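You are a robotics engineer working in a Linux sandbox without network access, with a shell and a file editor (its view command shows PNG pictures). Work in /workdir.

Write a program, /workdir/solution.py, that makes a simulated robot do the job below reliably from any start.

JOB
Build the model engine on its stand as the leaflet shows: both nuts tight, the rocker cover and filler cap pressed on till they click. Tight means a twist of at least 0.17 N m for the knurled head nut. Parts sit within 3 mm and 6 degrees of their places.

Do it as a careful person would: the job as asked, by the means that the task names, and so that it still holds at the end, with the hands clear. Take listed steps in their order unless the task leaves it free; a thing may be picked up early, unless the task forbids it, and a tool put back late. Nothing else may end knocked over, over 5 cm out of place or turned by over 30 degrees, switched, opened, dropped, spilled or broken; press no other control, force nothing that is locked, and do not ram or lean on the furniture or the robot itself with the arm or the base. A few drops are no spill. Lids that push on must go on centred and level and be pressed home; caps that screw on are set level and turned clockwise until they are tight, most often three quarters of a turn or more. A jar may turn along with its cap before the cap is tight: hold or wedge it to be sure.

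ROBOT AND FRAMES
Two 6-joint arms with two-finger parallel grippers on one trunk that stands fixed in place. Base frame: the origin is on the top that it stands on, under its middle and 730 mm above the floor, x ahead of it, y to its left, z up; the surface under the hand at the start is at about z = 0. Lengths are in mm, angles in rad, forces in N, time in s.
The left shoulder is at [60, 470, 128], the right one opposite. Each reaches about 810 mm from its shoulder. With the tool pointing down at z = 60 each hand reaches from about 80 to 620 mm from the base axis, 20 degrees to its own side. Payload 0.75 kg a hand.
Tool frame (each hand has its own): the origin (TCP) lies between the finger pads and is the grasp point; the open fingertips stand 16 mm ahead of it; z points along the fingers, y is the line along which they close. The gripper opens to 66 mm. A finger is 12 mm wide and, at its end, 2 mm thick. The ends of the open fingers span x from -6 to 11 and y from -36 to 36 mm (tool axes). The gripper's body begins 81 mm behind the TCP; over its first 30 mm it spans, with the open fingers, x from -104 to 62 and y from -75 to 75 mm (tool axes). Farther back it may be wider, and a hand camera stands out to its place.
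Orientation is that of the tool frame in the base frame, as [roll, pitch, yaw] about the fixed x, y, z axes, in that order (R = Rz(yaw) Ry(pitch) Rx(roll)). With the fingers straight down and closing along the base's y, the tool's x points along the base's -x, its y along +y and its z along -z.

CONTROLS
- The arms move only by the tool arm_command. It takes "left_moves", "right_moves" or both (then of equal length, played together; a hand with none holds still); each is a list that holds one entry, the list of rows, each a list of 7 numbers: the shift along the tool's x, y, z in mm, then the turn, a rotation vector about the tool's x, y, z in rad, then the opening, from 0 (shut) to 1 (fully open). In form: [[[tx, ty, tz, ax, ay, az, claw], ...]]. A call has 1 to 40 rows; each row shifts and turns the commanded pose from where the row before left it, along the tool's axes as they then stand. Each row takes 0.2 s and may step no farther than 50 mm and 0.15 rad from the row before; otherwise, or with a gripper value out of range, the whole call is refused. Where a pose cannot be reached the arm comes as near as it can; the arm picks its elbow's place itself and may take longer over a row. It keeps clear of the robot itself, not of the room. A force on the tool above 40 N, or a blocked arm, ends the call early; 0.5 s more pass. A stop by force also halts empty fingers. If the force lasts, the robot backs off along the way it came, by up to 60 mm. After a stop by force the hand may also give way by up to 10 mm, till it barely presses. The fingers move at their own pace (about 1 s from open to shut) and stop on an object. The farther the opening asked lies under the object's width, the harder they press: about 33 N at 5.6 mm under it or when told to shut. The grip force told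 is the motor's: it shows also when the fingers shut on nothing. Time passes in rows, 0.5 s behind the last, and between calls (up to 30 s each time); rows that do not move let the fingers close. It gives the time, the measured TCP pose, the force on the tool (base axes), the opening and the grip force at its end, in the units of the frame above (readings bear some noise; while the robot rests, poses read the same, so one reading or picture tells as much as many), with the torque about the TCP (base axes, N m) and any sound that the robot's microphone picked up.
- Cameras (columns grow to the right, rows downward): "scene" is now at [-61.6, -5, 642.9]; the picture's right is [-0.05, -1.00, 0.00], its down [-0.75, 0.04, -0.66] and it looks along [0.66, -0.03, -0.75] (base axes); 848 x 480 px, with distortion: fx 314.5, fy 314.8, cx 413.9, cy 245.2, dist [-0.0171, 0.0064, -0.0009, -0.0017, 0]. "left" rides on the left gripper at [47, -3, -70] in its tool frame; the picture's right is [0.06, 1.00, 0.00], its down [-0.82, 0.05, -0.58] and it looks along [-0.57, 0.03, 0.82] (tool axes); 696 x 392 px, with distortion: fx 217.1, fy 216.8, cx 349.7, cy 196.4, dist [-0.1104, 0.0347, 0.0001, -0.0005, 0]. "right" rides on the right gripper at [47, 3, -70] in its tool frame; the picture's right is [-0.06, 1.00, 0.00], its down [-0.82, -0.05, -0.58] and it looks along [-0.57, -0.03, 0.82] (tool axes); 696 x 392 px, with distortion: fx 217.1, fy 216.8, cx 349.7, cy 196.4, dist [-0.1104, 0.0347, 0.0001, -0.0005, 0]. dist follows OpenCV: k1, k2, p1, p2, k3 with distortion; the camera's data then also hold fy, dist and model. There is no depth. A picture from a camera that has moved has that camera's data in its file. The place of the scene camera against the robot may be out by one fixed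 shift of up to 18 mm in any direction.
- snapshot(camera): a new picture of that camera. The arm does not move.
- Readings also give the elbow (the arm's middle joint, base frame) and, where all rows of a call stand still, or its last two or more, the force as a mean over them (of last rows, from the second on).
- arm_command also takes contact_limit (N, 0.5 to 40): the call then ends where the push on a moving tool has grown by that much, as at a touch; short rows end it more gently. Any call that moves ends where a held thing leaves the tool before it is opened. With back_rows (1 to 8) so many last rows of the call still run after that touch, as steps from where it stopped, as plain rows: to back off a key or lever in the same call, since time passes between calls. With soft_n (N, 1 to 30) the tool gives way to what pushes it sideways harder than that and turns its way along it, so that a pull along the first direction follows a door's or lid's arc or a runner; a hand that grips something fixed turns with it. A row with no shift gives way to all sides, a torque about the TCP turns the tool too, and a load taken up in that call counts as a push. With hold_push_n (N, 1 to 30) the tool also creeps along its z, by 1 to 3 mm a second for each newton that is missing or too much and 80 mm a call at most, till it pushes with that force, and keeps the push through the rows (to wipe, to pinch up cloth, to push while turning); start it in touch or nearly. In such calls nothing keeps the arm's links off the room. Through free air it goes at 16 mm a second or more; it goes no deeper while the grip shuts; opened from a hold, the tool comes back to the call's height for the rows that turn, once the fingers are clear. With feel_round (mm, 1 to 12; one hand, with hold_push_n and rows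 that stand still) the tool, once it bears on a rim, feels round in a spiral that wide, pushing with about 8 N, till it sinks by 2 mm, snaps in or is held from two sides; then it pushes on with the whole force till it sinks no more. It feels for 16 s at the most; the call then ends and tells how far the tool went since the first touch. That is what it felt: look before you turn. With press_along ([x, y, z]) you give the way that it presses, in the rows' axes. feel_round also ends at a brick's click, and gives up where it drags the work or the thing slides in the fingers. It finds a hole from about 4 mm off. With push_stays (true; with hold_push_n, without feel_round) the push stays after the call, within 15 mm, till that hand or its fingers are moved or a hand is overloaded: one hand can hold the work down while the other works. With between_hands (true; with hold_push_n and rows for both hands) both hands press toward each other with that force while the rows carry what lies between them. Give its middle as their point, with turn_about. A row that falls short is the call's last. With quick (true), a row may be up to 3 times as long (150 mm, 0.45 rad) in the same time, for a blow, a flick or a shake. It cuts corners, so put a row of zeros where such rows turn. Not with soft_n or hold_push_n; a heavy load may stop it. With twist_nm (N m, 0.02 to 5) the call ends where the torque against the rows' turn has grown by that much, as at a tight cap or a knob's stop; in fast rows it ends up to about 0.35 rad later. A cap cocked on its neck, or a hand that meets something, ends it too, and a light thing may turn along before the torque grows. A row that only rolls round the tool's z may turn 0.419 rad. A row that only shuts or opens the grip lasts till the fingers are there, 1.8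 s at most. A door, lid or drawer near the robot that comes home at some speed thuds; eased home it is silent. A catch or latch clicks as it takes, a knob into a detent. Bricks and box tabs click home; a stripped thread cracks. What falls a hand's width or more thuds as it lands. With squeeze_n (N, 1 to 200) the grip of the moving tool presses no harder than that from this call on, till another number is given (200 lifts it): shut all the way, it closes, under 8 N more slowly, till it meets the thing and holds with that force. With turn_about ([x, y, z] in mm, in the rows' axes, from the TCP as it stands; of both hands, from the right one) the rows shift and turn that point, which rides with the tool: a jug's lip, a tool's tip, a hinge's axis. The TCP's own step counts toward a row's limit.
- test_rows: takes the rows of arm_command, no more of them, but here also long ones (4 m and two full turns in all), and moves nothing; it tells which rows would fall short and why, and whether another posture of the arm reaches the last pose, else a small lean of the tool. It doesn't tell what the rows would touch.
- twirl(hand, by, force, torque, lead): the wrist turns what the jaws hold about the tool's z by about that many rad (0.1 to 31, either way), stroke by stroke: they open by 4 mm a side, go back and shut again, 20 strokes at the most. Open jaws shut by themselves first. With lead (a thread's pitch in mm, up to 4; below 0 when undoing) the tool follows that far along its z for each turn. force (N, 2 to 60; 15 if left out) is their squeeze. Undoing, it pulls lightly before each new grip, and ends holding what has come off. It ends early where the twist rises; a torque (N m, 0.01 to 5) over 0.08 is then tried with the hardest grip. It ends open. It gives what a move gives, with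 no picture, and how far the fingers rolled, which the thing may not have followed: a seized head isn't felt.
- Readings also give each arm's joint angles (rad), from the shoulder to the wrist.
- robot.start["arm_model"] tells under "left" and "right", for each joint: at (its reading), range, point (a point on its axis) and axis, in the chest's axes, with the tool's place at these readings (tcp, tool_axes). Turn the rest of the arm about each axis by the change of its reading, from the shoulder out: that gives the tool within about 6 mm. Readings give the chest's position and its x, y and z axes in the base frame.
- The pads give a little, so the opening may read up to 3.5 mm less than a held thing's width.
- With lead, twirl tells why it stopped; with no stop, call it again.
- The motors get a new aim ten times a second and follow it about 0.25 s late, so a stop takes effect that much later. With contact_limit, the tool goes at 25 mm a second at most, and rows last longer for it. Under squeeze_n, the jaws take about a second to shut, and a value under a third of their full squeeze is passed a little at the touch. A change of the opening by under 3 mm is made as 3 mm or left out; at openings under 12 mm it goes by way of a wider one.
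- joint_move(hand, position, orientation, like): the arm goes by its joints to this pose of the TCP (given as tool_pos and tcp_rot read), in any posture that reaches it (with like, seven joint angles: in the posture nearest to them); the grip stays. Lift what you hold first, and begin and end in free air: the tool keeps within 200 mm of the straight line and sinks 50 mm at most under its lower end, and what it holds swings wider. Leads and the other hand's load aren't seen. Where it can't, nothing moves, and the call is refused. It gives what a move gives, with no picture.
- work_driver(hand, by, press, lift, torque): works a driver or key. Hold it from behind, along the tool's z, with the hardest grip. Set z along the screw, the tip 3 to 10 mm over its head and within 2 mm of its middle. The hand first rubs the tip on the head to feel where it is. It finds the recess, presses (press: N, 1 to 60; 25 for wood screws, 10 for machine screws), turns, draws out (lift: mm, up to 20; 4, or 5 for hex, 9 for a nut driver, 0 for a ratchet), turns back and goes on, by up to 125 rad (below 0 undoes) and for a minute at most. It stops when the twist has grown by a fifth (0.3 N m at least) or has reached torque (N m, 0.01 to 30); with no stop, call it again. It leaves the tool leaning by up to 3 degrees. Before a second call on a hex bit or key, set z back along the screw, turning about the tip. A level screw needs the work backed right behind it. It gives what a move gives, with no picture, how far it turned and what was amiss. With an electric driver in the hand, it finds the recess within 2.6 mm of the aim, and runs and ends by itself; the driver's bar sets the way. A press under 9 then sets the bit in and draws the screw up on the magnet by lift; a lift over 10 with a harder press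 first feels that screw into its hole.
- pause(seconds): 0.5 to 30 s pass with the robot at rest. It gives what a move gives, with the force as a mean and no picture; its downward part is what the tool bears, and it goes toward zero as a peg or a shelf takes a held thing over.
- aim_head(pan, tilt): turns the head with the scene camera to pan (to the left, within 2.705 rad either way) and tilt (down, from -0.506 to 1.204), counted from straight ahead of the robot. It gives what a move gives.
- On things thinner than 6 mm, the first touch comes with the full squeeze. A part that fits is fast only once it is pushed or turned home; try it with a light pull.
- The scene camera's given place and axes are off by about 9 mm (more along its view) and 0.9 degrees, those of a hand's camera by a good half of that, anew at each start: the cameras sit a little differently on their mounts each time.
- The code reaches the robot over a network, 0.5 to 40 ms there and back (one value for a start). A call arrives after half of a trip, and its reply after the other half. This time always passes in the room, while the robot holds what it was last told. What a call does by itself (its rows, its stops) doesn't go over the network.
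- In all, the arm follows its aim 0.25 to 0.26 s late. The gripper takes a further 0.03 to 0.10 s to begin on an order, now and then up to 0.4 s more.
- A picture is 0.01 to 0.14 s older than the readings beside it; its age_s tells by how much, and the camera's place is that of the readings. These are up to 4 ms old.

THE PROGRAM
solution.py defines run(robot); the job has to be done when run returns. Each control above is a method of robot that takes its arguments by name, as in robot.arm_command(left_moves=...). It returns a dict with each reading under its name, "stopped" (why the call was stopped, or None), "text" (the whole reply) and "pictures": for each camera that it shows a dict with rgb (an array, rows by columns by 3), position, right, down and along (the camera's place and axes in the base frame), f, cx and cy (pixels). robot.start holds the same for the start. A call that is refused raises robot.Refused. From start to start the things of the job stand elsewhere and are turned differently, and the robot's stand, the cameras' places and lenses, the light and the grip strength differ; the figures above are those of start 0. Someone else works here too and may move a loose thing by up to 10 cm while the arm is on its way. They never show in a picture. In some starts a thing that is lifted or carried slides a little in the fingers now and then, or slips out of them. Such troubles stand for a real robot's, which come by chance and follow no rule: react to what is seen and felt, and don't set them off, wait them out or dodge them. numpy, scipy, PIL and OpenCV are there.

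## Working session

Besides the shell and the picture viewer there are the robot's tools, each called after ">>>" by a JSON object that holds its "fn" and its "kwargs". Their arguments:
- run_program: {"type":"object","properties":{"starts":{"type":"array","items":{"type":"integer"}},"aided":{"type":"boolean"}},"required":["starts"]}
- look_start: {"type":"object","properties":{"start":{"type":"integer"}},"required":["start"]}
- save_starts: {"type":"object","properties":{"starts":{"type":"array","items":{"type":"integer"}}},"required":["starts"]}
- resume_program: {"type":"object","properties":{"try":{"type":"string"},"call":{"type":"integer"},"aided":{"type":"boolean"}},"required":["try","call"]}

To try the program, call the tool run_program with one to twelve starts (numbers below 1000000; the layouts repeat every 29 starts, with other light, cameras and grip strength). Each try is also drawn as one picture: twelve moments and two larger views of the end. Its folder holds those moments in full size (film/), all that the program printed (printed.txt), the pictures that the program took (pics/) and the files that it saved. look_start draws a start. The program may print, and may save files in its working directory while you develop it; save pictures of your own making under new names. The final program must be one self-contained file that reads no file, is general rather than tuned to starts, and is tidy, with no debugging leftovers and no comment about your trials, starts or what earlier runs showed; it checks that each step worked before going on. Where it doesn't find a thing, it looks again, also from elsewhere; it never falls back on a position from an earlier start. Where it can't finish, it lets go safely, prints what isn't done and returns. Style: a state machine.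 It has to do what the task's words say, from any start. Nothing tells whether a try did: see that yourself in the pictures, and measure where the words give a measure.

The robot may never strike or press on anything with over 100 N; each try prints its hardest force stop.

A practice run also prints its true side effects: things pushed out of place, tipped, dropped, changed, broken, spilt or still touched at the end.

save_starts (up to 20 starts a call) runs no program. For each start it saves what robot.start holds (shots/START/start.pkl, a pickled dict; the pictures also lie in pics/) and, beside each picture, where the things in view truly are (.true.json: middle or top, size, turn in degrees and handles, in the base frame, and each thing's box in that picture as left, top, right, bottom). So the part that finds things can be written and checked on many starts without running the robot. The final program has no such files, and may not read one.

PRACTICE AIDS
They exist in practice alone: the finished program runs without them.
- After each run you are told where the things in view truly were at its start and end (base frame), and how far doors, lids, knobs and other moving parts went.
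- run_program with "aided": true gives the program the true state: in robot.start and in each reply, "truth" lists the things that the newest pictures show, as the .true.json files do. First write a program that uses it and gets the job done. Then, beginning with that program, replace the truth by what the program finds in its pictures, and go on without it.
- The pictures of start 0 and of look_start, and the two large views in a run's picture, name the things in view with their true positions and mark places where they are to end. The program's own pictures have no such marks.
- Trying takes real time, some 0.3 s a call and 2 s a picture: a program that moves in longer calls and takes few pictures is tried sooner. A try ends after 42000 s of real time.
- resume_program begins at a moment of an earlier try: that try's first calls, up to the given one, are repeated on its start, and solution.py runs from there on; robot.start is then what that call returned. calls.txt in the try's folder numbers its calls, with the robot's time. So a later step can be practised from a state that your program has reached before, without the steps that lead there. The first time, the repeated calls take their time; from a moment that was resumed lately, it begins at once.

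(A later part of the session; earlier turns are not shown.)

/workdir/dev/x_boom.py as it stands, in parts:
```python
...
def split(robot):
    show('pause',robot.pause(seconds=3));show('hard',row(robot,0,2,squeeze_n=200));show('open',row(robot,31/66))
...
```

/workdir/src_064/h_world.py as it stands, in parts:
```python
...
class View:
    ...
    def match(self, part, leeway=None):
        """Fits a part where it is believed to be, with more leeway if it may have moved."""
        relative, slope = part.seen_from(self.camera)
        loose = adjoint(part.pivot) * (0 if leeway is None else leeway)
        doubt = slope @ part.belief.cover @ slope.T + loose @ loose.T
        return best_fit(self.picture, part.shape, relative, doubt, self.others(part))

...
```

View /workdir/pics/a.png

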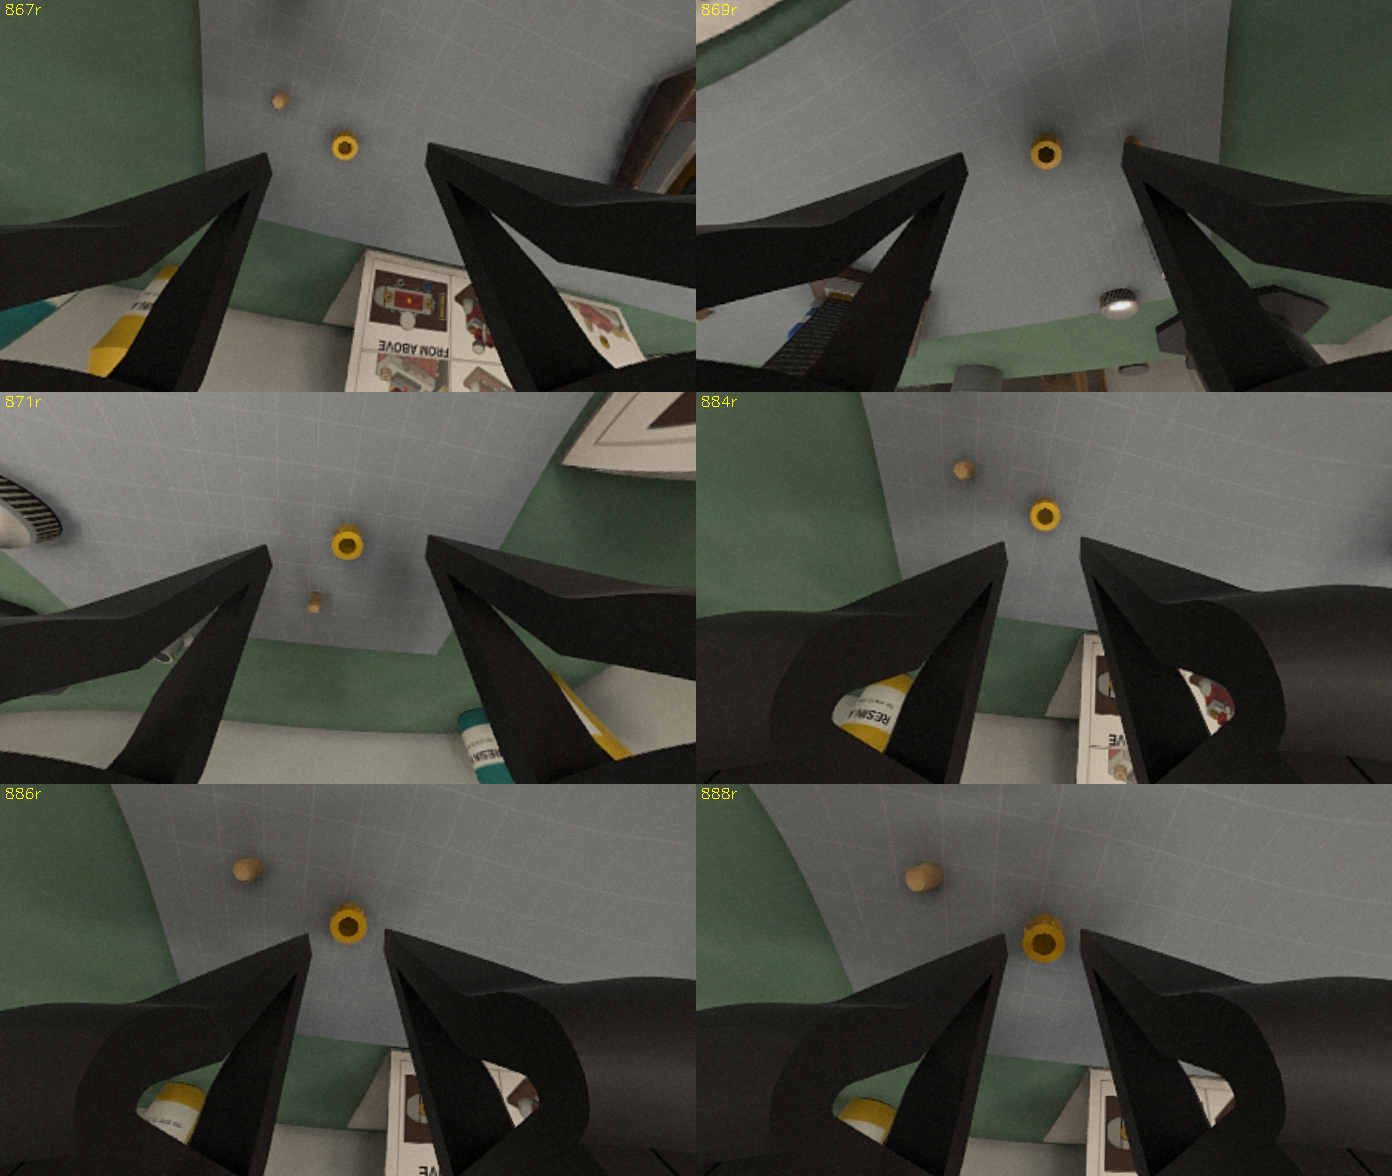

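```bash
cd /workdir && cat > /tmp/seated.py <<'E'
import re,glob,collections,numpy as np
np.set_printoptions(suppress=True,precision=1,linewidth=200)
D=collections.defaultdict(list)
for f in sorted(glob.glob('runs/0[456]*/log.txt')):
    cur=None
    for l in open(f):
        m=re.match(r'== \[(\d+)\].*? ([A-Z_]+) (.*?)( me|$)',l)
        if m:
            cur=None
            if m.group(2)=='CHECK': cur=[f.split('/')[1],int(m.group(1)),[],l.split('|')[-1].strip()];D[m.group(3).strip()].append(cur)
        m=re.match(r'\s+seated (\w+) \[(.*)\]',l)
        if m and cur: cur[2].append(np.array(list(map(float,m.group(2).split()))))
for k,v in D.items():
    v=[c for c in v if c[2]]
    F=np.array([c[2][0] for c in v]);L=np.array([c[2][-1] for c in v])
    d=np.linalg.norm(F[:,:3],axis=1);a=np.linalg.norm(F[:,3:],axis=1)
    print(k,len(v),'first d',np.percentile(d,[50,90,99,100]),'a',np.percentile(a,[50,90,99,100]),'z',np.percentile(F[:,2],[0,1,50,99,100]),'multi',sum(len(c[2])>2 for c in v))
    for c in v:
        if len(c[2])>2 and k!='gasket': print('    ',c[0],c[1],[x for x in c[2][:-1]],c[3])
E
python3 /tmp/seated.py
```

```text
radiator 87 first d [0.1 0.3 0.4 0.4] a [0.2 0.4 0.5 0.6] z [-0.2 -0.1  0.   0.1  0.1] multi 0
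oil filter 85 first d [0.3 0.5 0.7 0.7] a [0.1 0.2 0.4 0.7] z [-0.1 -0.   0.   0.1  0.2] multi 0
block 103 first d [0.4 0.6 0.9 4.1] a [0.2 0.4 0.5 0.9] z [0.  0.  0.1 0.3 2.4] multi 1
     058_start446 194 [array([ 3.3,  0.5,  2.4,  0.2, -0.7,  0.5]), array([ 1.3,  0.1,  2. ,  0.1, -0.4,  0.6])] true [379.0, -73.0, 75.0] [53.0, 96.0] y-69.0 T1
piston 348 first d [0.9 1.6 2.3 2.7] a [0.1 0.2 0.2 0.3] z [-0.5 -0.3  0.8  2.3  2.6] multi 0
gasket 79 first d [1.6 2.2 2.5 2.6] a [0.1 0.3 0.5 0.6] z [-1.3  0.2  1.5  2.4  2.6] multi 0
head 83 first d [0.4 0.8 0.9 1.1] a [0.2 0.4 0.6 0.6] z [-0.1 -0.1  0.1  0.3  0.3] multi 0
nut 131 first d [1.3 1.9 2.6 5.2] a [ 0.3  0.5  2.7 11.6] z [-3.  -2.1  1.2  2.4  2.6] multi 1
     064_start450 782 [array([-4.2, -0.5, -3. , -2.2, 11.4,  0. ]), array([-2.1, -0.4,  1.5, -4.1, 11.1,  0. ]), array([-1.9, -0.3,  1.4, -3.5,  9.8,  0. ])] true [353.0, -107.0, 124.0] [117.0, 131.0] y-90.0 T0
rocker cover 67 first d [0.2 0.4 0.6 0.6] a [0.3 0.4 0.5 0.5] z [0.  0.  0.1 0.2 0.2] multi 0
filler cap 65 first d [0.3 0.5 1.  1.3] a [0.  0.1 0.2 0.2] z [-0.2 -0.1  0.   0.1  0.1] multi 0
exhaust stack 68 first d [0.4 0.7 0.8 0.8] a [0.3 0.5 0.6 0.6] z [0.  0.  0.1 0.1 0.2] multi 0
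air cleaner 66 first d [0.3 0.5 0.8 0.9] a [0.1 0.1 0.3 0.6] z [0.  0.  0.  0.3 0.8] multi 0
```

```bash
cd /workdir && cat src/h_world.py src/e_belief.py; python3 dev/mont.py 064_start450 784 786 788 807 -n 2
```

```text
from g_arm import *
# ----------------------------------------------------------------------------
# The world: where the parts are believed to be, kept up to date by looking
# ----------------------------------------------------------------------------


NUDGED, SHIFTED = spread((3, 3, 0.3), (0.2, 0.2, 2)), spread((30, 30, 0.5), (0.3, 0.3, 10))
ROLLED = spread((4, 4, 1), (1, 1, 4))


class Part(Frame):
    need = 0.4  # the share of its edges that has to agree with a picture

    def __init__(self, belief, kind):
        super().__init__(belief)
        self.kind, self.name = kind, kind.name
        self.found = self.mounted = False
        self.oversize = Oversize(belief, 0.25 / np.ptp(kind.shape.rows[:, :3], axis=0).max())

    def seen_from(self, camera):
        """The pose at which its shape should show, and its twist for a change of each state."""
        relative, slope = self.belief.between(camera, self)
        nearer = inverse(relative)[:3, 3] - self.kind.height / 2 * Z
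        slope[:3, self.oversize.slots] += nearer[:, None]
        return relative @ pose(self.oversize.share * nearer), slope

    def seat_at(self, spot, sigma):
        self.put(self.parent, self.kind.most_like(spot, self.local), sigma)
        self.mounted = True

    @property
    def shape(self):
        return self.mounted and self.kind.sunk or self.kind.shape_at(self.world)

    @property
    def middle(self):
        return apply(self.world, self.kind.height / 2 * Z)

    @property
    def pivot(self):
        """The axes in which it has leeway: those of the fingertips that hold it, or level ones on the table."""
        if self.held:
            return inverse(self.local) @ pose(12 * Z)
        return pose(self.kind.height / 2 * Z, self.world[:3, :3].T) if self.parent is GROUND else np.eye(4)

    @property
    def held(self):
        return isinstance(self.parent, TrueTool)


class View:
    """A picture with the camera that took it."""

    def __init__(self, world, camera, data):
        self.world, self.camera, self.picture = world, camera, Picture(data)
        self.fits = {}
        into = inverse(camera.world)
        for arm in world.arms:
            tool = into @ arm.tool.world
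            pieces = [apply(tool, finger_points(arm.width, side)) for side in (-1, 1)]
            if arm.camera is not camera:
                pieces += [apply(tool, corners) for corners in PALM.pieces()]
                joints = apply(into, arm.linkage.chain(arm.motors)[1])
                pieces += [(joints[i:i + 2, None] + lattice(*[(-28, 28)] * 3)).reshape(-1, 3) for i in (1, 2)]
            for corners in pieces:
                self.picture.paint(self.picture.blocked, corners, 4)

    def others(self, part):
        into = inverse(self.camera.world)
        open_host = part.parent if part and part.kind.sunk else None
        return [(other.shape, into @ other.world, 1.0) for other in self.world.present()
                if other not in (part, open_host)]

    def match(self, part, leeway=None):
        """Fits a part where it is believed to be, with more leeway if it may have moved."""
        relative, slope = part.seen_from(self.camera)
        loose = adjoint(part.pivot) * (0 if leeway is None else leeway)
        doubt = slope @ part.belief.cover @ slope.T + loose @ loose.T
        return best_fit(self.picture, part.shape, relative, doubt, self.others(part))

    def vouched_for(self, part):
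        """Whether a large part that is mounted on it shows clearly where it should."""
        fits = (self.match(other) for other in self.world.present() if other.parent is part and other.kind.spans_studs)
        return any(fit.count > 50 and fit.share > 0.7 and fit.surprise < 3 for fit in fits)

    def shows(self, part):
        return part in self.fits and self.fits[part].good

    def track(self, part, leeway=None, need=0.0):
        """Takes in where a part shows, and tells whether it did."""
        fit, moved = self.match(part), False
        if leeway is not None and fit.count >= Fit.FEWEST and (fit.share < 0.7 or fit.surprise > 4):
            loose = self.match(part, leeway)
            better = loose.share > (0.93 if fit.surprise > 4.5 else 1.35 if part.held else 1.15) * fit.share
            telling = loose.count >= max(0.5 * fit.count, min(40, fit.outline.facing / 4))
            if better and telling and not self.vouched_for(part):
                fit, moved = loose, True
        self.fits[part] = fit
        fit.good = bool(fit.share > max(need, part.need) + 0.1 * (fit.surprise > 4.5))
        if not fit.good:
            return False
        belief = self.world.belief
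        if moved:
            part.loosen(leeway, part.pivot)
        if fit.surprise > 4.5:
            belief.cover[part.slots, part.slots] += np.outer(fit.shift, fit.shift) / 4
            self.camera.loosen(spread(0.05, 0.03))
            self.camera.parent.relax()
        belief.update(part.seen_from(self.camera)[1], fit.weight, fit.pull)
        return True


class World:
    def __init__(self, robot):
        self.robot, self.belief = robot, Belief()
        self.arms = [Arm(robot, side, self.belief) for side in ('left', 'right')]
        self.scene, self.whites = Frame(self.belief), {}
        self.board, self.leaflet, self.stand = (Part(self.belief, kind) for kind in (BOARD, LEAFLET, STAND))
        self.parts = [Part(self.belief, kind) for kind in KINDS for _ in kind.seats]
        for arm in self.arms:
            self.check_mount(arm, robot.start['pictures'][arm.side])

    def present(self):
        return [part for part in [self.stand] + self.parts if part.found or part.mounted]

    def named(self, name):
        return next(part for part in [self.stand] + self.parts if part.name == name)

    def check_mount(self, arm, data):
        """Learns how a hand camera really sits from where its own fingers show."""
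        relative, slope = self.belief.between(arm.camera, arm.tool)
        fit = best_fit(Picture(data), fingers_shape(arm.width), relative, slope @ self.belief.cover @ slope.T, ())
        if fit.share > 0.6:
            self.belief.update(slope, fit.weight, fit.pull)
        return fit.share > 0.6

    def view(self, arm=None):
        name = arm.side if arm else 'scene'
        data = self.robot.snapshot(camera=name)['pictures'][name]
        if arm:
            arm.stands_at(camera_pose(data) @ inverse(arm.mount))
        return View(self, arm.camera if arm else self.scene, data)

    def look(self, arm, *focus):
        """Takes a picture, and takes in the parts in focus, each with its leeway, and then the large ones nearby."""
        view = self.view(arm)
        for sought in focus:
            view.track(*sought)
        for part in self.present():
            near = arm is None or length(part.middle - view.camera.world[:3, 3]) < 300
            if near and part.kind.ways != ROUND and not part.held and part not in view.fits:
                view.track(part, None, 0.5)
        return view

    def floor_at(self, place):
        return BOARD_TOP * (np.abs(apply(inverse(self.board.world), place)[..., :2]) < BOARD_HALF).all(-1)

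    def edge_near(self, place):
        """The way out over the board's nearest edge, and how far beyond it a place lies."""
        local = apply(inverse(self.board.world), place)[:2]
        beyond = np.abs(local) - BOARD_HALF
        return self.board.world[:3, beyond.argmax()] * np.sign(local[beyond.argmax()]), beyond.max()
from d_linkage import *
# ----------------------------------------------------------------------------
# Belief: one Kalman filter over the arms' errors, the cameras' mounts and the parts
# ----------------------------------------------------------------------------

STATES = 192


def spread(shift, turn):
    """Standard deviations of a twist from mm and degrees, each one number or three."""
    return np.r_[np.broadcast_to(shift, 3), np.broadcast_to(turn, 3) * DEG]


class Belief:
    def __init__(self):
        self.cover = np.zeros((STATES, STATES))
        self.members = []

    def enrol(self, member, count):
        first = self.members[-1].slots.stop if self.members else 0
        self.members.append(member)
        return slice(first, first + count)

    def forget(self, slots, sigma):
        self.cover[slots] = self.cover[:, slots] = 0
        self.cover[slots, slots] = np.diag(np.square(sigma))

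    def between(self, outer, inner):
        """The pose of one frame in another, and its twist for a change of each state."""
        (a, da), (b, db) = outer.locate(), inner.locate()
        relative = inverse(a) @ b
        return relative, db - adjoint(inverse(relative)) @ da

    def doubt(self, outer, inner):
        slope = self.between(outer, inner)[1]
        return slope @ self.cover @ slope.T

    def update(self, slope, weight, pull):
        """Takes in a measurement of slope @ state, given as its weight and weight @ innovation."""
        gain = self.cover @ slope.T @ np.linalg.inv(np.eye(len(pull)) + weight @ slope @ self.cover @ slope.T)
        change = gain @ pull
        self.cover -= gain @ weight @ (slope @ self.cover)
        self.cover = (self.cover + self.cover.T) / 2
        for member in self.members:
            member.correct(change[member.slots])


class Ground:
    world = np.eye(4)

    def locate(self):
        return self.world, np.zeros((6, STATES))

    def relax(self):
        pass


GROUND = Ground()


class Frame:
    """An uncertain pose that rides on another frame."""

    def __init__(self, belief, parent=GROUND, local=np.eye(4), sigma=np.zeros(6)):
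        self.belief, self.slots = belief, belief.enrol(self, 6)
        self.put(parent, local, sigma)

    def put(self, parent, local, sigma):
        self.parent, self.local = parent, local
        self.belief.forget(self.slots, sigma)

    def correct(self, change):
        self.local = self.local @ nudge(change)

    @property
    def world(self):
        return self.parent.world @ self.local

    def locate(self):
        outer, slope = self.parent.locate()
        slope = adjoint(inverse(self.local)) @ slope
        slope[:, self.slots] += np.eye(6)
        return outer @ self.local, slope

    def hand_to(self, parent):
        self.local, slope = self.belief.between(parent, self)
        self.parent = parent
        carry = np.eye(STATES)
        carry[self.slots] = slope
        self.belief.cover = carry @ self.belief.cover @ carry.T

    def loosen(self, sigma, about=np.eye(4)):
        """Allows for a move since it was last seen, along and about the axes of a pose in its own frame."""
        root = adjoint(about) * sigma
        self.belief.cover[self.slots, self.slots] += root @ root.T

    def pin(self, outer, relative, sigma, about=np.eye(4)):
        """Takes in that it stands at a pose in another frame, to within sigma."""
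        now, slope = self.belief.between(outer, self)
        weight = np.diag(1 / np.square(sigma))
        self.belief.update(adjoint(inverse(about)) @ slope, weight,
                           weight @ twist_of(inverse(now @ about) @ relative @ about))


class Oversize:
    """By what share a part looks larger than its shape, and so nearer than it is."""

    def __init__(self, belief, sigma):
        self.belief, self.slots, self.sigma, self.share = belief, belief.enrol(self, 1), sigma, 0.0
        self.loosen()

    def loosen(self, by=1.0):
        self.belief.cover[self.slots, self.slots] += (by * self.sigma) ** 2

    def correct(self, change):
        self.share += change[0]


class TrueTool:
    """Where the fingers really are: the motors' angles plus fixed offsets, sag under gravity and play."""

    OFFSET = np.array([1.2, 1.2, 1.5, 2.5, 2.5, 2.5]) * DEG
    SAG = np.array([0, 0.3, 0.4, 1.0, 1.0, 0]) * DEG
    PLAY = np.array([0.05, 0.05, 0.07, 0.2, 0.2, 0.12]) * DEG

    def __init__(self, belief, linkage):
        self.belief, self.linkage = belief, linkage
        self.base = Frame(belief, sigma=spread(0.7, 0.1))
        self.slots = belief.enrol(self, 18)
        self.errors, self.motors = np.zeros((3, 6)), np.zeros(6)
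        belief.forget(self.slots, np.r_[self.OFFSET, self.SAG, self.PLAY])

    def correct(self, change):
        self.errors += change.reshape(3, 6)

    def moved_to(self, motors):
        if np.abs(motors - self.motors).max() > 1e-6:
            self.motors, self.errors[2] = motors, 0
            self.belief.forget(slice(self.slots.stop - 6, self.slots.stop), self.PLAY)

    def relax(self):
        """Lets the errors be learnt afresh to some degree."""
        self.belief.cover[self.slots, self.slots] += np.diag(np.r_[0.1 * self.OFFSET, 0.1 * self.SAG, self.PLAY] ** 2)

    def error_at(self, q):
        return self.errors[0] + self.errors[1] * self.linkage.levers(q) + self.errors[2]

    def world_at(self, motors):
        return self.base.world @ self.linkage.tool(motors + self.error_at(motors))

    @property
    def world(self):
        return self.world_at(self.motors)

    def locate(self):
        q = self.motors + self.error_at(self.motors)
        tool, jacobian = self.linkage.tool(q), self.linkage.jacobian(q)
        base, slope = self.base.locate()
        slope = adjoint(inverse(tool)) @ slope
        slope[:, self.slots] = np.hstack([jacobian, jacobian * self.linkage.levers(self.motors), jacobian])
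        return base @ tool, slope

    def motors_for(self, world):
        """The motor angles that truly put the tool at a pose."""
        q = self.linkage.angles(inverse(self.base.world) @ world)
        return q - self.error_at(q - self.errors[0])
```

View /workdir/pics/a.png

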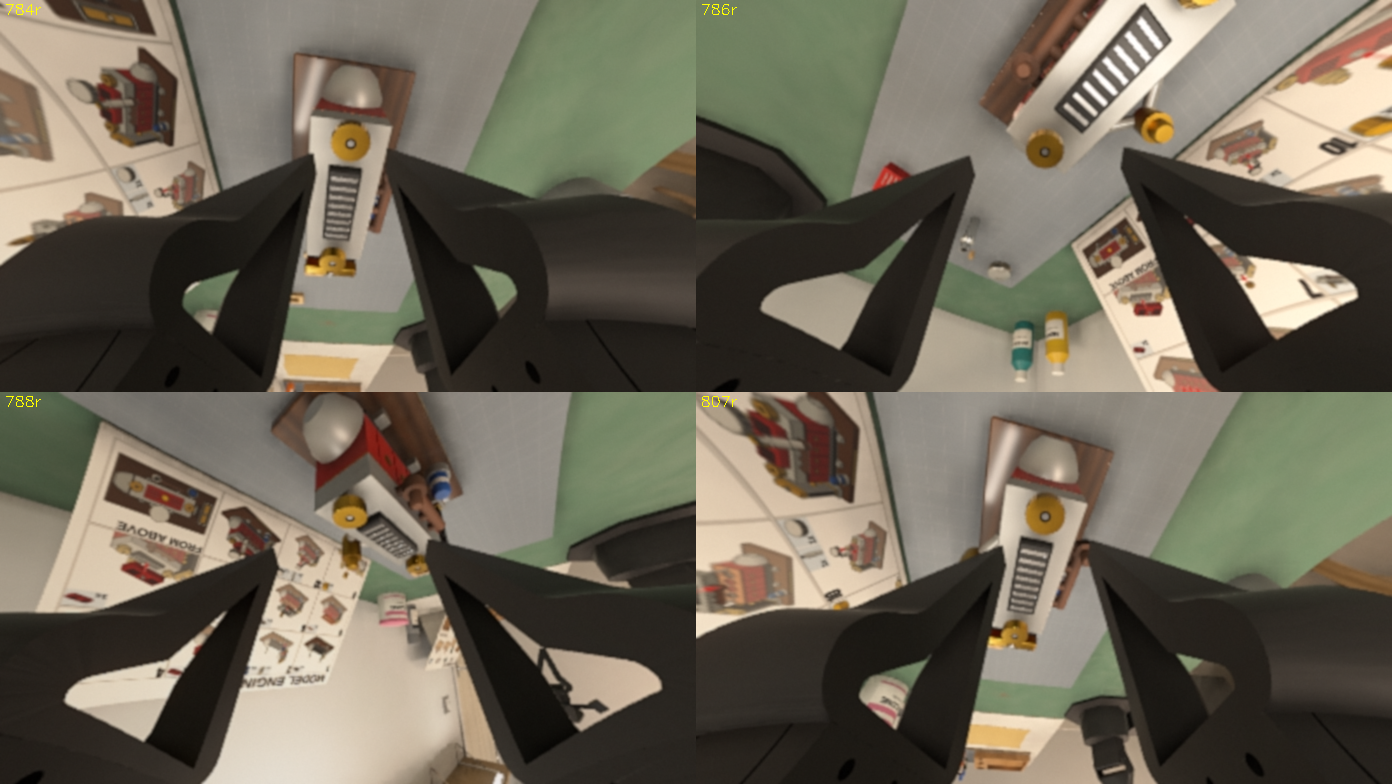

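```bash
cd /workdir && grep -h -o "'heard': '[^']*'" runs/*/log.txt | sort | uniq -c | sort -rn | head -30; grep -l "crash" runs/*/log.txt; cat src/j_plan.py
```

```text
    168 'heard': 'snap'
     67 'heard': 'thud'
      4 'heard': 'crash'
      2 'heard': 'thud, thud'
      1 'heard': 'thud, thud, thud, thud'
      1 'heard': 'pop'
      1 'heard': 'crash, crash, thud, thud, thud, thud'
      1 'heard': 'crash, crash, thud'
runs/020_start26/log.txt
runs/046_start206/log.txt
runs/047_start206/log.txt
runs/048_start206/log.txt
runs/058_start445/log.txt
runs/064_start450/log.txt
from i_finding import *
# ----------------------------------------------------------------------------
# Room for the hand, and ways through the air
# ----------------------------------------------------------------------------

PARKED = {'left': pose((270, 380, 230), DOWN), 'right': pose((300, -400, 230), DOWN)}


class Relief:
    """The height of everything on the table, in cells of 1 mm, widened by several margins."""

    CORNER, CELLS = np.array([-100.0, -700.0]), (850, 1400)
    MARGINS = (1, 3, 7, 14)
    CLUTTER, MAST = lattice((250, 400), (-700, 700), [150]), 55 * ring(12) + 700 * Z

    def __init__(self, world, *without, reserved=()):
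        board = [lattice(*np.outer(BOARD_HALF, (-1, 1)), [BOARD_TOP]), self.CLUTTER] + FIXTURES.pieces()
        pieces = [apply(world.board.world, corners) for corners in board] + ROBOT.pieces() + [self.MAST, *reserved]
        pieces += [apply(part.world, corners) for part in {world.stand, world.leaflet, *world.present()} - {*without}
                   for corners in part.kind.shape.pieces() if not (part.mounted and part.name == 'gasket')]
        heights = np.zeros(self.CELLS, np.int16)
        for corners in sorted(pieces, key=lambda corners: corners[:, 2].max()):
            hull = cv2.convexHull((corners[:, 1::-1] - self.CORNER[::-1]).round().astype(np.int32))
            cv2.fillConvexPoly(heights, hull, round(corners[:, 2].max()))
        self.maps = [cv2.dilate(heights, cv2.getStructuringElement(cv2.MORPH_ELLIPSE, (2 * m + 1,) * 2))
                     for m in self.MARGINS]

    def cells(self, points):
        cells = np.clip((points[..., :2] - self.CORNER + 0.5).astype(int), 0, np.array(self.CELLS) - 1)
        return cells[..., 0], cells[..., 1]

    def room(self, points, shyness=1.0):
        """The widest margin that the points keep; shyness is the share of it that they need below them too."""
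        cells = self.cells(points)
        for margin, heights in zip(self.MARGINS[::-1], self.maps[::-1]):
            if (points[..., 2] - shyness * margin > heights[cells] - 0.6).all():
                return margin
        return 0

    def clearance(self, points):
        """How far points lie from the nearest thing that stands on the board or the table."""
        bare = self.maps[0] < BOARD_TOP + 3
        return cv2.distanceTransform(bare.astype(np.uint8), cv2.DIST_L2, 5)[self.cells(points)]


def awkwardness(arm, relief, tool, rise, points):
    """A cost for working at a pose and coming to it from above; infinite where that can't be done."""
    if tool[2, 2] > -0.6 or abs(tool[2, 1]) > 0.35:
        return np.inf
    strain = arm.strain(pose(rise * Z) @ tool)
    if strain > 1:
        return np.inf
    strain = max(strain, arm.strain(tool))
    room = relief.room(apply(tool, points) + 3 * Z, np.clip((TIP - points[:, 2] - 8) / 40, 0, 1))
    if strain > 1 or not room:
        return np.inf
    return 2 * strain ** 2 + 3 / room + 0.1 * abs(arm.tool.motors_for(tool)[5]) + 3 * abs(tool[2, 1])


def lifted(arm, tool, height=0):
    """The pose raised to a height, and drawn in towards the shoulder as far as it takes to reach it."""
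    tool = pose(max(height - tool[2, 3], 0) * Z) @ tool
    wrist = apply(tool, -arm.linkage.links[2] * Z) - arm.linkage.shoulder
    beyond = length(wrist[:2]) - np.sqrt(max((arm.WRIST_REACH - 0.5) ** 2 - wrist[2] ** 2, 0))
    return pose(-max(beyond, 0) * unit(wrist * (1, 1, 0))) @ tool


def leaned(arm, tool, point):
    """The pose leant outward about a point of the tool, as far as it takes to reach it with a little to spare."""
    pivot, wrist = apply(tool, [point, -arm.linkage.links[2] * Z])
    beyond = max(length(wrist - arm.linkage.shoulder) - arm.WRIST_REACH + 4, 0)
    lever = cross(wrist - pivot, unit(wrist - arm.linkage.shoulder))
    return pose(pivot, rot(-beyond * lever / (lever @ lever))) @ pose(-pivot) @ tool


def air_way(arm, relief, goal, points):
    """Motor angles that go up as far as needed, across and down to the goal."""
    here, best = arm.tool.world, None
    lowest = min(here[2, 3], goal[2, 3], 300)
    if length((goal - here)[:2, 3]) > 40:
        lowest = max(lowest, 80 - (points @ here[2, :3]).min())
    for height in np.arange(lowest, 330, 25):
        up, over = lifted(arm, here, height), lifted(arm, goal, height)
        shares = np.linspace(0, 1, 6)
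        rise = [arm.tool.motors_for(blend(here, up, s)) for s in shares]
        fall = [arm.tool.motors_for(blend(over, goal, s)) for s in shares]
        way = np.vstack([rise[:-1], np.linspace(rise[-1], fall[0], 50), fall[1:]])
        tools = np.array([arm.tool.world_at(q) for q in way])
        rooms = [relief.room(apply(tool, points)) for tool in tools[5:-5]]
        cost = np.mean(1 / (np.array(rooms) + 0.01)) + height / 5000
        if best is None or cost < best[0]:
            best = cost, way, tools
        if min(rooms) == relief.MARGINS[-1]:
            break
    _, way, tools = best
    steps = np.array([twist_of(inverse(a) @ b) for a, b in zip(tools, tools[1:])])
    rows = np.r_[0, np.cumsum(np.maximum(length(steps[:, :3]) / 40, length(steps[:, 3:]) / 0.13) + 1e-6)]
    ticks = np.arange(int(rows[-1]) + 3)
    ticks = np.cumsum(np.minimum(np.minimum(ticks + 1, ticks[::-1] + 0.4), 2.4))
    return np.array([np.interp(ticks / ticks[-1] * rows[-1], rows, q) for q in way.T]).T


def fly(world, arm, goal):
    """Takes a hand, with what it holds, through the air to a pose; nothing may pass between its fingers."""
    held = next((part for part in world.present() if part.parent is arm.tool), None)
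    width = round(max(arm.width, arm.opening))
    between = [finger_points(share * width, side, 3) for share, side in product((0.2, 0.6), (-1, 1))]
    points = np.vstack([hand_points(width), *between])
    if held:
        points = np.vstack([points, apply(held.local, held.kind.shape.filling(10))])
    arm.follow(air_way(arm, Relief(world, held), goal, points), 1)


def park(world, but=None):
    for arm in world.arms:
        if arm is not but and length((arm.tool.world - PARKED[arm.side])[:3, 3]) > 45:
            fly(world, arm, PARKED[arm.side])


def viewpoint(world, place, lowest=85, unlike=(), subject=None):
    """An arm and a pose from which its camera sees a place from close by, and not from where it was seen before."""
    options, relief = [], Relief(world)
    screens = [(part.kind.shape, inverse(part.world)) for part in world.present()
               if part is not subject and length(part.middle - place) < 160]
    around = place + 12 * ring(6)
    for arm in world.arms:
        for turn, lean, height in lattice((0, -50, 50, -100, 100, -140, 140), (0, 20, 35), lowest + np.r_[0, 30, 80]):
            axes = rot(bearing(place - arm.linkage.shoulder) * Z) @ rot(-lean * DEG * Y) @ rot(turn * DEG * Z) @ DOWN
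            tool = lifted(arm, pose(place + height * Z - axes @ (-0.15 * height, 0, height) * (1, 1, 0), axes))
            eye = (tool @ arm.camera.local)[:3, 3]
            cost = awkwardness(arm, relief, tool, 0, hand_points(WIDEST) + 15 * Z) + length(eye - place) / 50
            cost += lean / 60 + length((tool - arm.tool.world)[:3, 3]) / 700 + abs(turn) / 300
            cost += sum(3 * shape.hides(apply(into, around), apply(into, eye), 0).mean() for shape, into in screens)
            cost += sum(5 * max(0.7 - length(unit(eye - place) - unit(old - place)), 0) for old in unlike)
            options.append((cost, arm, tool))
    options.sort(key=lambda option: option[0])
    return next(((arm, tool) for cost, arm, tool in options if cost < np.inf and arm.may_go(tool)), (None, None))


def visit(world, place, *focus, **how):
    """Looks at a place with a hand's camera; gives nothing where none can get there."""
    arm, tool = viewpoint(world, place, **how)
    if arm:
        park(world, arm)
        arm.opening = WIDEST
        fly(world, arm, tool)
        return world.look(arm, *focus)


# ----------------------------------------------------------------------------
# Planning how to take a part and where to put it
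# ----------------------------------------------------------------------------


@dataclass(eq=False)
class Grasp:
    tool: np.ndarray    # the tool's pose in the part's frame
    cost: float


def grasps_of(kind, leans):
    """The hand leans about the line of closing; beyond 30 degrees it takes a part by the very tips."""
    grasps = []
    for lean, lowest in product(np.multiply(leans, DEG), {kind.lowest, max(kind.lowest, 0)}):
        depth = (kind.pinch - lowest - 5 * abs(np.sin(lean))) / np.cos(lean) if abs(lean) < 31 * DEG else 5.0
        tool = pose((kind.along, 0, kind.pinch), DOWN @ rot(lean * Y)) @ pose((-2.5, 0, depth - TIP))
        seen_end_on = kind.height > 50 and 15 * DEG < lean < 45 * DEG
        cost = 3 * abs(lean) + 2 * seen_end_on + 3 * (lowest > kind.lowest)
        grasps.append(Grasp(tool, cost))
    return grasps


def opening_for(kind):
    return min(kind.width + 14, WIDEST)


@dataclass
class Move:
    """A part's way from one pose to another in one grip."""
    cost: float = np.inf
    part: Part = None
    arm: Arm = None
    grasp: Grasp = None
    start: np.ndarray = None
    goal: np.ndarray = None
    mounts: bool = False


def cheapest(moves):
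    return min([Move(), *moves], key=lambda move: move.cost)


class Planner:
    def __init__(self, world, part, seat=None):
        self.world, self.part, self.kind, self.seat = world, part, part.kind, seat
        self.relief = Relief(world, part)
        self.grasps = grasps_of(part.kind, (0, 10, -10, 20, -20, 30, -30) + (40, -40) * (part.kind.ways == 2))

    def easiest(self, arm, grasp, choices, opening, rise):
        """Of some poses of the part, each with a cost of its own, the easiest in a grasp."""
        best = np.inf, None
        for cost, place in choices:
            if cost + 0.25 < best[0]:
                cost += awkwardness(arm, self.relief, place @ grasp.tool, rise, hand_points(opening))
                if cost < best[0] and arm.may_go(place @ grasp.tool):
                    best = cost, place
        return best

    def takings(self, start, grasps):
        """The ways to pick the part up from a pose."""
        if self.kind.ways == ROUND and abs(start[2, 2]) < 0.99:
            start = start @ spin(bearing(start[2]))
        choices = [(0, start @ turn) for turn in self.kind.alike]
        for arm, grasp in product(self.world.arms, grasps):
            cost, place = self.easiest(arm, grasp, choices, opening_for(self.kind), 40)
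            if cost < np.inf:
                yield Move(cost, self.part, arm, grasp, place)

    @cached_property
    def mountings(self):
        kind = self.kind
        choices = [(0, self.seat @ pose(kind.rest * Z) @ turn) for turn in kind.alike]
        return {(arm, grasp): self.easiest(arm, grasp, choices, kind.width + 7, kind.depth - kind.rest + 13)
                for arm, grasp in product(self.world.arms, self.grasps)}

    def direct(self, start):
        moves = []
        for move in self.takings(start, self.grasps):
            cost, goal = self.mountings[move.arm, move.grasp]
            moves.append(replace(move, cost=move.cost + cost + move.grasp.cost, goal=goal, mounts=True))
        return cheapest(moves)

    def free_places(self, reserved):
        places, relief = apply(self.world.board.world, BOARD_GRID), Relief(self.world, self.part, reserved=reserved)
        to_edge = (BOARD_HALF - np.abs(BOARD_GRID[:, :2])).min(1)
        room, chosen = np.minimum(relief.clearance(places), to_edge + 10) - self.kind.size, []
        while len(chosen) < 8 and room.max() > (28 if len(chosen) > 3 else 8):
            chosen.append(places[room.argmax()])
            room[length(places - chosen[-1]) < 75] = 0
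        return chosen

    def resting(self, place, tilt):
        """The part's poses at a place, with a tilt, for all headings."""
        axes = rot(tilt * Y)
        tilted = pose(-(self.kind.shape.corners @ axes.T)[:, 2].min() * Z - axes[0, 2] * self.kind.pinch * X, axes)
        return [pose(place) @ spin(heading * DEG) @ tilted for heading in range(0, 360, 15)]

    def set_down(self, takings, choices):
        choices, best = sorted(choices, key=lambda choice: choice[0]), Move()
        for move in takings:
            if move.cost < best.cost:
                cost, goal = self.easiest(move.arm, move.grasp, choices, opening_for(self.kind), 40)
                if goal is not None:
                    cost += sum(4 * (1 + (end @ move.grasp.tool)[2, 2]) for end in (move.start, goal))
                    best = cheapest([best, replace(move, cost=move.cost + cost, goal=goal)])
        return best

    def detour(self, *reserved):
        """A move that stands the part up where it can be mounted from, or else lays it where it can be stood up."""
        kind, places = self.kind, self.free_places(reserved)
        round_grasps = grasps_of(kind, np.arange(-180, 180, 7.5))
        takings = list(self.takings(self.part.world, round_grasps if kind.ways == ROUND else self.grasps))
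        foot = length(kind.shape.corners[kind.shape.corners[:, 2] < 1, :2]).min()
        slack = min(0.35 * np.arctan2(foot, kind.height / 2), 15 * DEG)
        upright = []
        for place in places:
            onward = self.direct(pose(place) @ spin(bearing(self.seat[:3, 0]))).cost
            for share in (0, 0.5, -0.5, 1, -1) if kind.ways == ROUND else [0]:
                upright += [(onward + 1.5 * abs(share) + length(place - self.part.middle) / 600, goal)
                            for goal in self.resting(place, share * slack)]
        move = self.set_down(takings, upright)
        if move.cost < 9 or kind.ways != ROUND:
            return move
        halfway = grasps_of(kind, (45, -45))
        lying = [(2 * cheapest(self.takings(goal, halfway)).cost, goal) for place in places
                 for goal in self.resting(place, 90 * DEG)]
        laid = self.set_down(takings, lying + [(cost, goal @ spin(np.pi)) for cost, goal in lying])
        return cheapest([move, replace(laid, cost=laid.cost + 6)])

    def next_move(self):
        if tilt_of(self.part.world) < 7 * DEG:
            move = self.direct(self.part.world)
            if move.cost < 6 or (move.arm and self.kind.has_holder):
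                return move
            return cheapest([move, self.detour()])
        return self.detour()


FINGERTIP = np.array([2.5, WIDEST / 2 + 2, TIP])


def piston_push(world, mouth):
    """An arm, its axes and the fingertip with which it can go down a bore."""
    relief, options = Relief(world), []
    for arm, side, lean, heading in product(world.arms, (-1, 1), (0, 12, -12), range(0, 360, 15)):
        tip, axes = FINGERTIP * (1, side, 1), mouth[:3, :3] @ rot(heading * DEG * Z) @ DOWN @ rot(lean * DEG * Y)
        tool = pose(mouth[:3, 3] - axes @ tip, axes)
        travel = twist_of(inverse(arm.tool.world) @ tool)
        cost = awkwardness(arm, relief, pose(5 * Z) @ tool, 25, hand_points(WIDEST)) + abs(lean) / 10
        options.append((cost + length(travel[:3]) / 400 + length(travel[3:]) / 8, arm, axes, tip))
    cost, arm, axes, tip = min(options, key=lambda option: option[0])
    return arm if cost < np.inf else None, axes, tip


def over_nut(seat, roll):
    """The tool's pose for turning a nut, with the fingertips about as high as the valve gear."""
    return seat @ pose((6 + TIP) * Z) @ spin(roll) @ pose(NIL, DOWN)


def outward(arm, seat):
    return bearing(seat[:3, 3] - arm.linkage.shoulder) - bearing(seat[:3, 0])


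def turning_strain(arm, seat):
    return arm.strain(pose(10 * Z) @ over_nut(seat, outward(arm, seat)))


class StandPlanner:
    """Plans a small shift of the stand, where the large parts and the nuts could not be reached on it otherwise."""

    SHIFTS, TURNS = np.vstack([r * ring(24) for r in (20, 30, 42, 60, 80)]), (0, 12, -12, 24, -24, 36, -36)
    BULK, SUPPORTS = STAND.shape.filling(10), np.vstack([0.9 * STAND.shape.corners[:8:2], NIL])

    def __init__(self, world):
        self.world, self.start, self.needs = world, world.stand.world, []
        self.small = [part for part in world.present() if part.kind.ways == ROUND]
        self.relief = Relief(world, world.stand, *self.small)
        for part in world.present():
            if part.kind.host == 'stand' and part.kind.ways != ROUND:
                planner, over = Planner(world, part), pose(part.kind.seats[0]) @ pose((part.kind.depth + 15) * Z)
                self.needs.append([(move.arm, over @ turn @ move.grasp.tool) for turn in part.kind.alike
                                   for move in planner.takings(part.world, planner.grasps)])

    def strain(self, place):
        nuts = [min(turning_strain(arm, place @ pose((x, 0, HEAD_TOP))) for arm in self.world.arms) for x in STUDS]
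        return max(nuts + [min(arm.strain(place @ tool) for arm, tool in need) for need in self.needs if need])

    def stays_level(self, place):
        """Neither its feet nor its middle may come up to the board's edge, from either side."""
        before, after = (np.array([self.world.edge_near(point)[1] for point in apply(end, self.SUPPORTS)])
                         for end in (self.start, place))
        return (after * np.sign(before) > np.minimum(np.abs(before), (12, 12, 12, 12, 40)) - 1).all()

    def swept(self, place):
        return np.vstack([apply(blend(self.start, place, share), self.BULK) for share in (0.5, 1)])

    def in_the_way(self, place):
        swept = self.swept(place)[:, None, :2]
        return [part for part in self.small if length(part.middle - place[:3, 3]) < 200
                and length(swept - apply(part.world, part.kind.shape.corners)[:, :2]).min() < 9]

    def next_move(self, bearable):
        """The shift, or first the move of a small part that is in its way; none while the strain is bearable."""
        world, now, choices = self.world, self.strain(self.start), []
        if now < bearable:
            return Move()
        for shift, turn in product(self.SHIFTS, self.TURNS):
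            goal = pose(self.start[:3, 3] + shift, rot(turn * DEG * Z) @ self.start[:3, :3])
            room = self.stays_level(goal) and self.relief.room(self.swept(goal) + 6 * Z, 0)
            if room >= 7 and (after := self.strain(goal)) < min(now - 0.1, 0.9):
                choices.append((4 * after ** 2 + length(shift) / 40 + abs(turn) / 25 + 7 / room
                                + 3 * (len(self.in_the_way(goal)) + (length(shift) > 45) + (abs(turn) > 25)), goal))
        planner = Planner(world, world.stand)
        planner.relief = Relief(world)
        takings = list(planner.takings(self.start, planner.grasps))
        planner.relief = self.relief
        move = planner.set_down(takings, choices)
        if move.arm and (obstacles := self.in_the_way(move.goal)):
            return Planner(world, obstacles[0], move.goal @ pose(STUD_TOP * Z)).detour(self.swept(move.goal))
        return move
```

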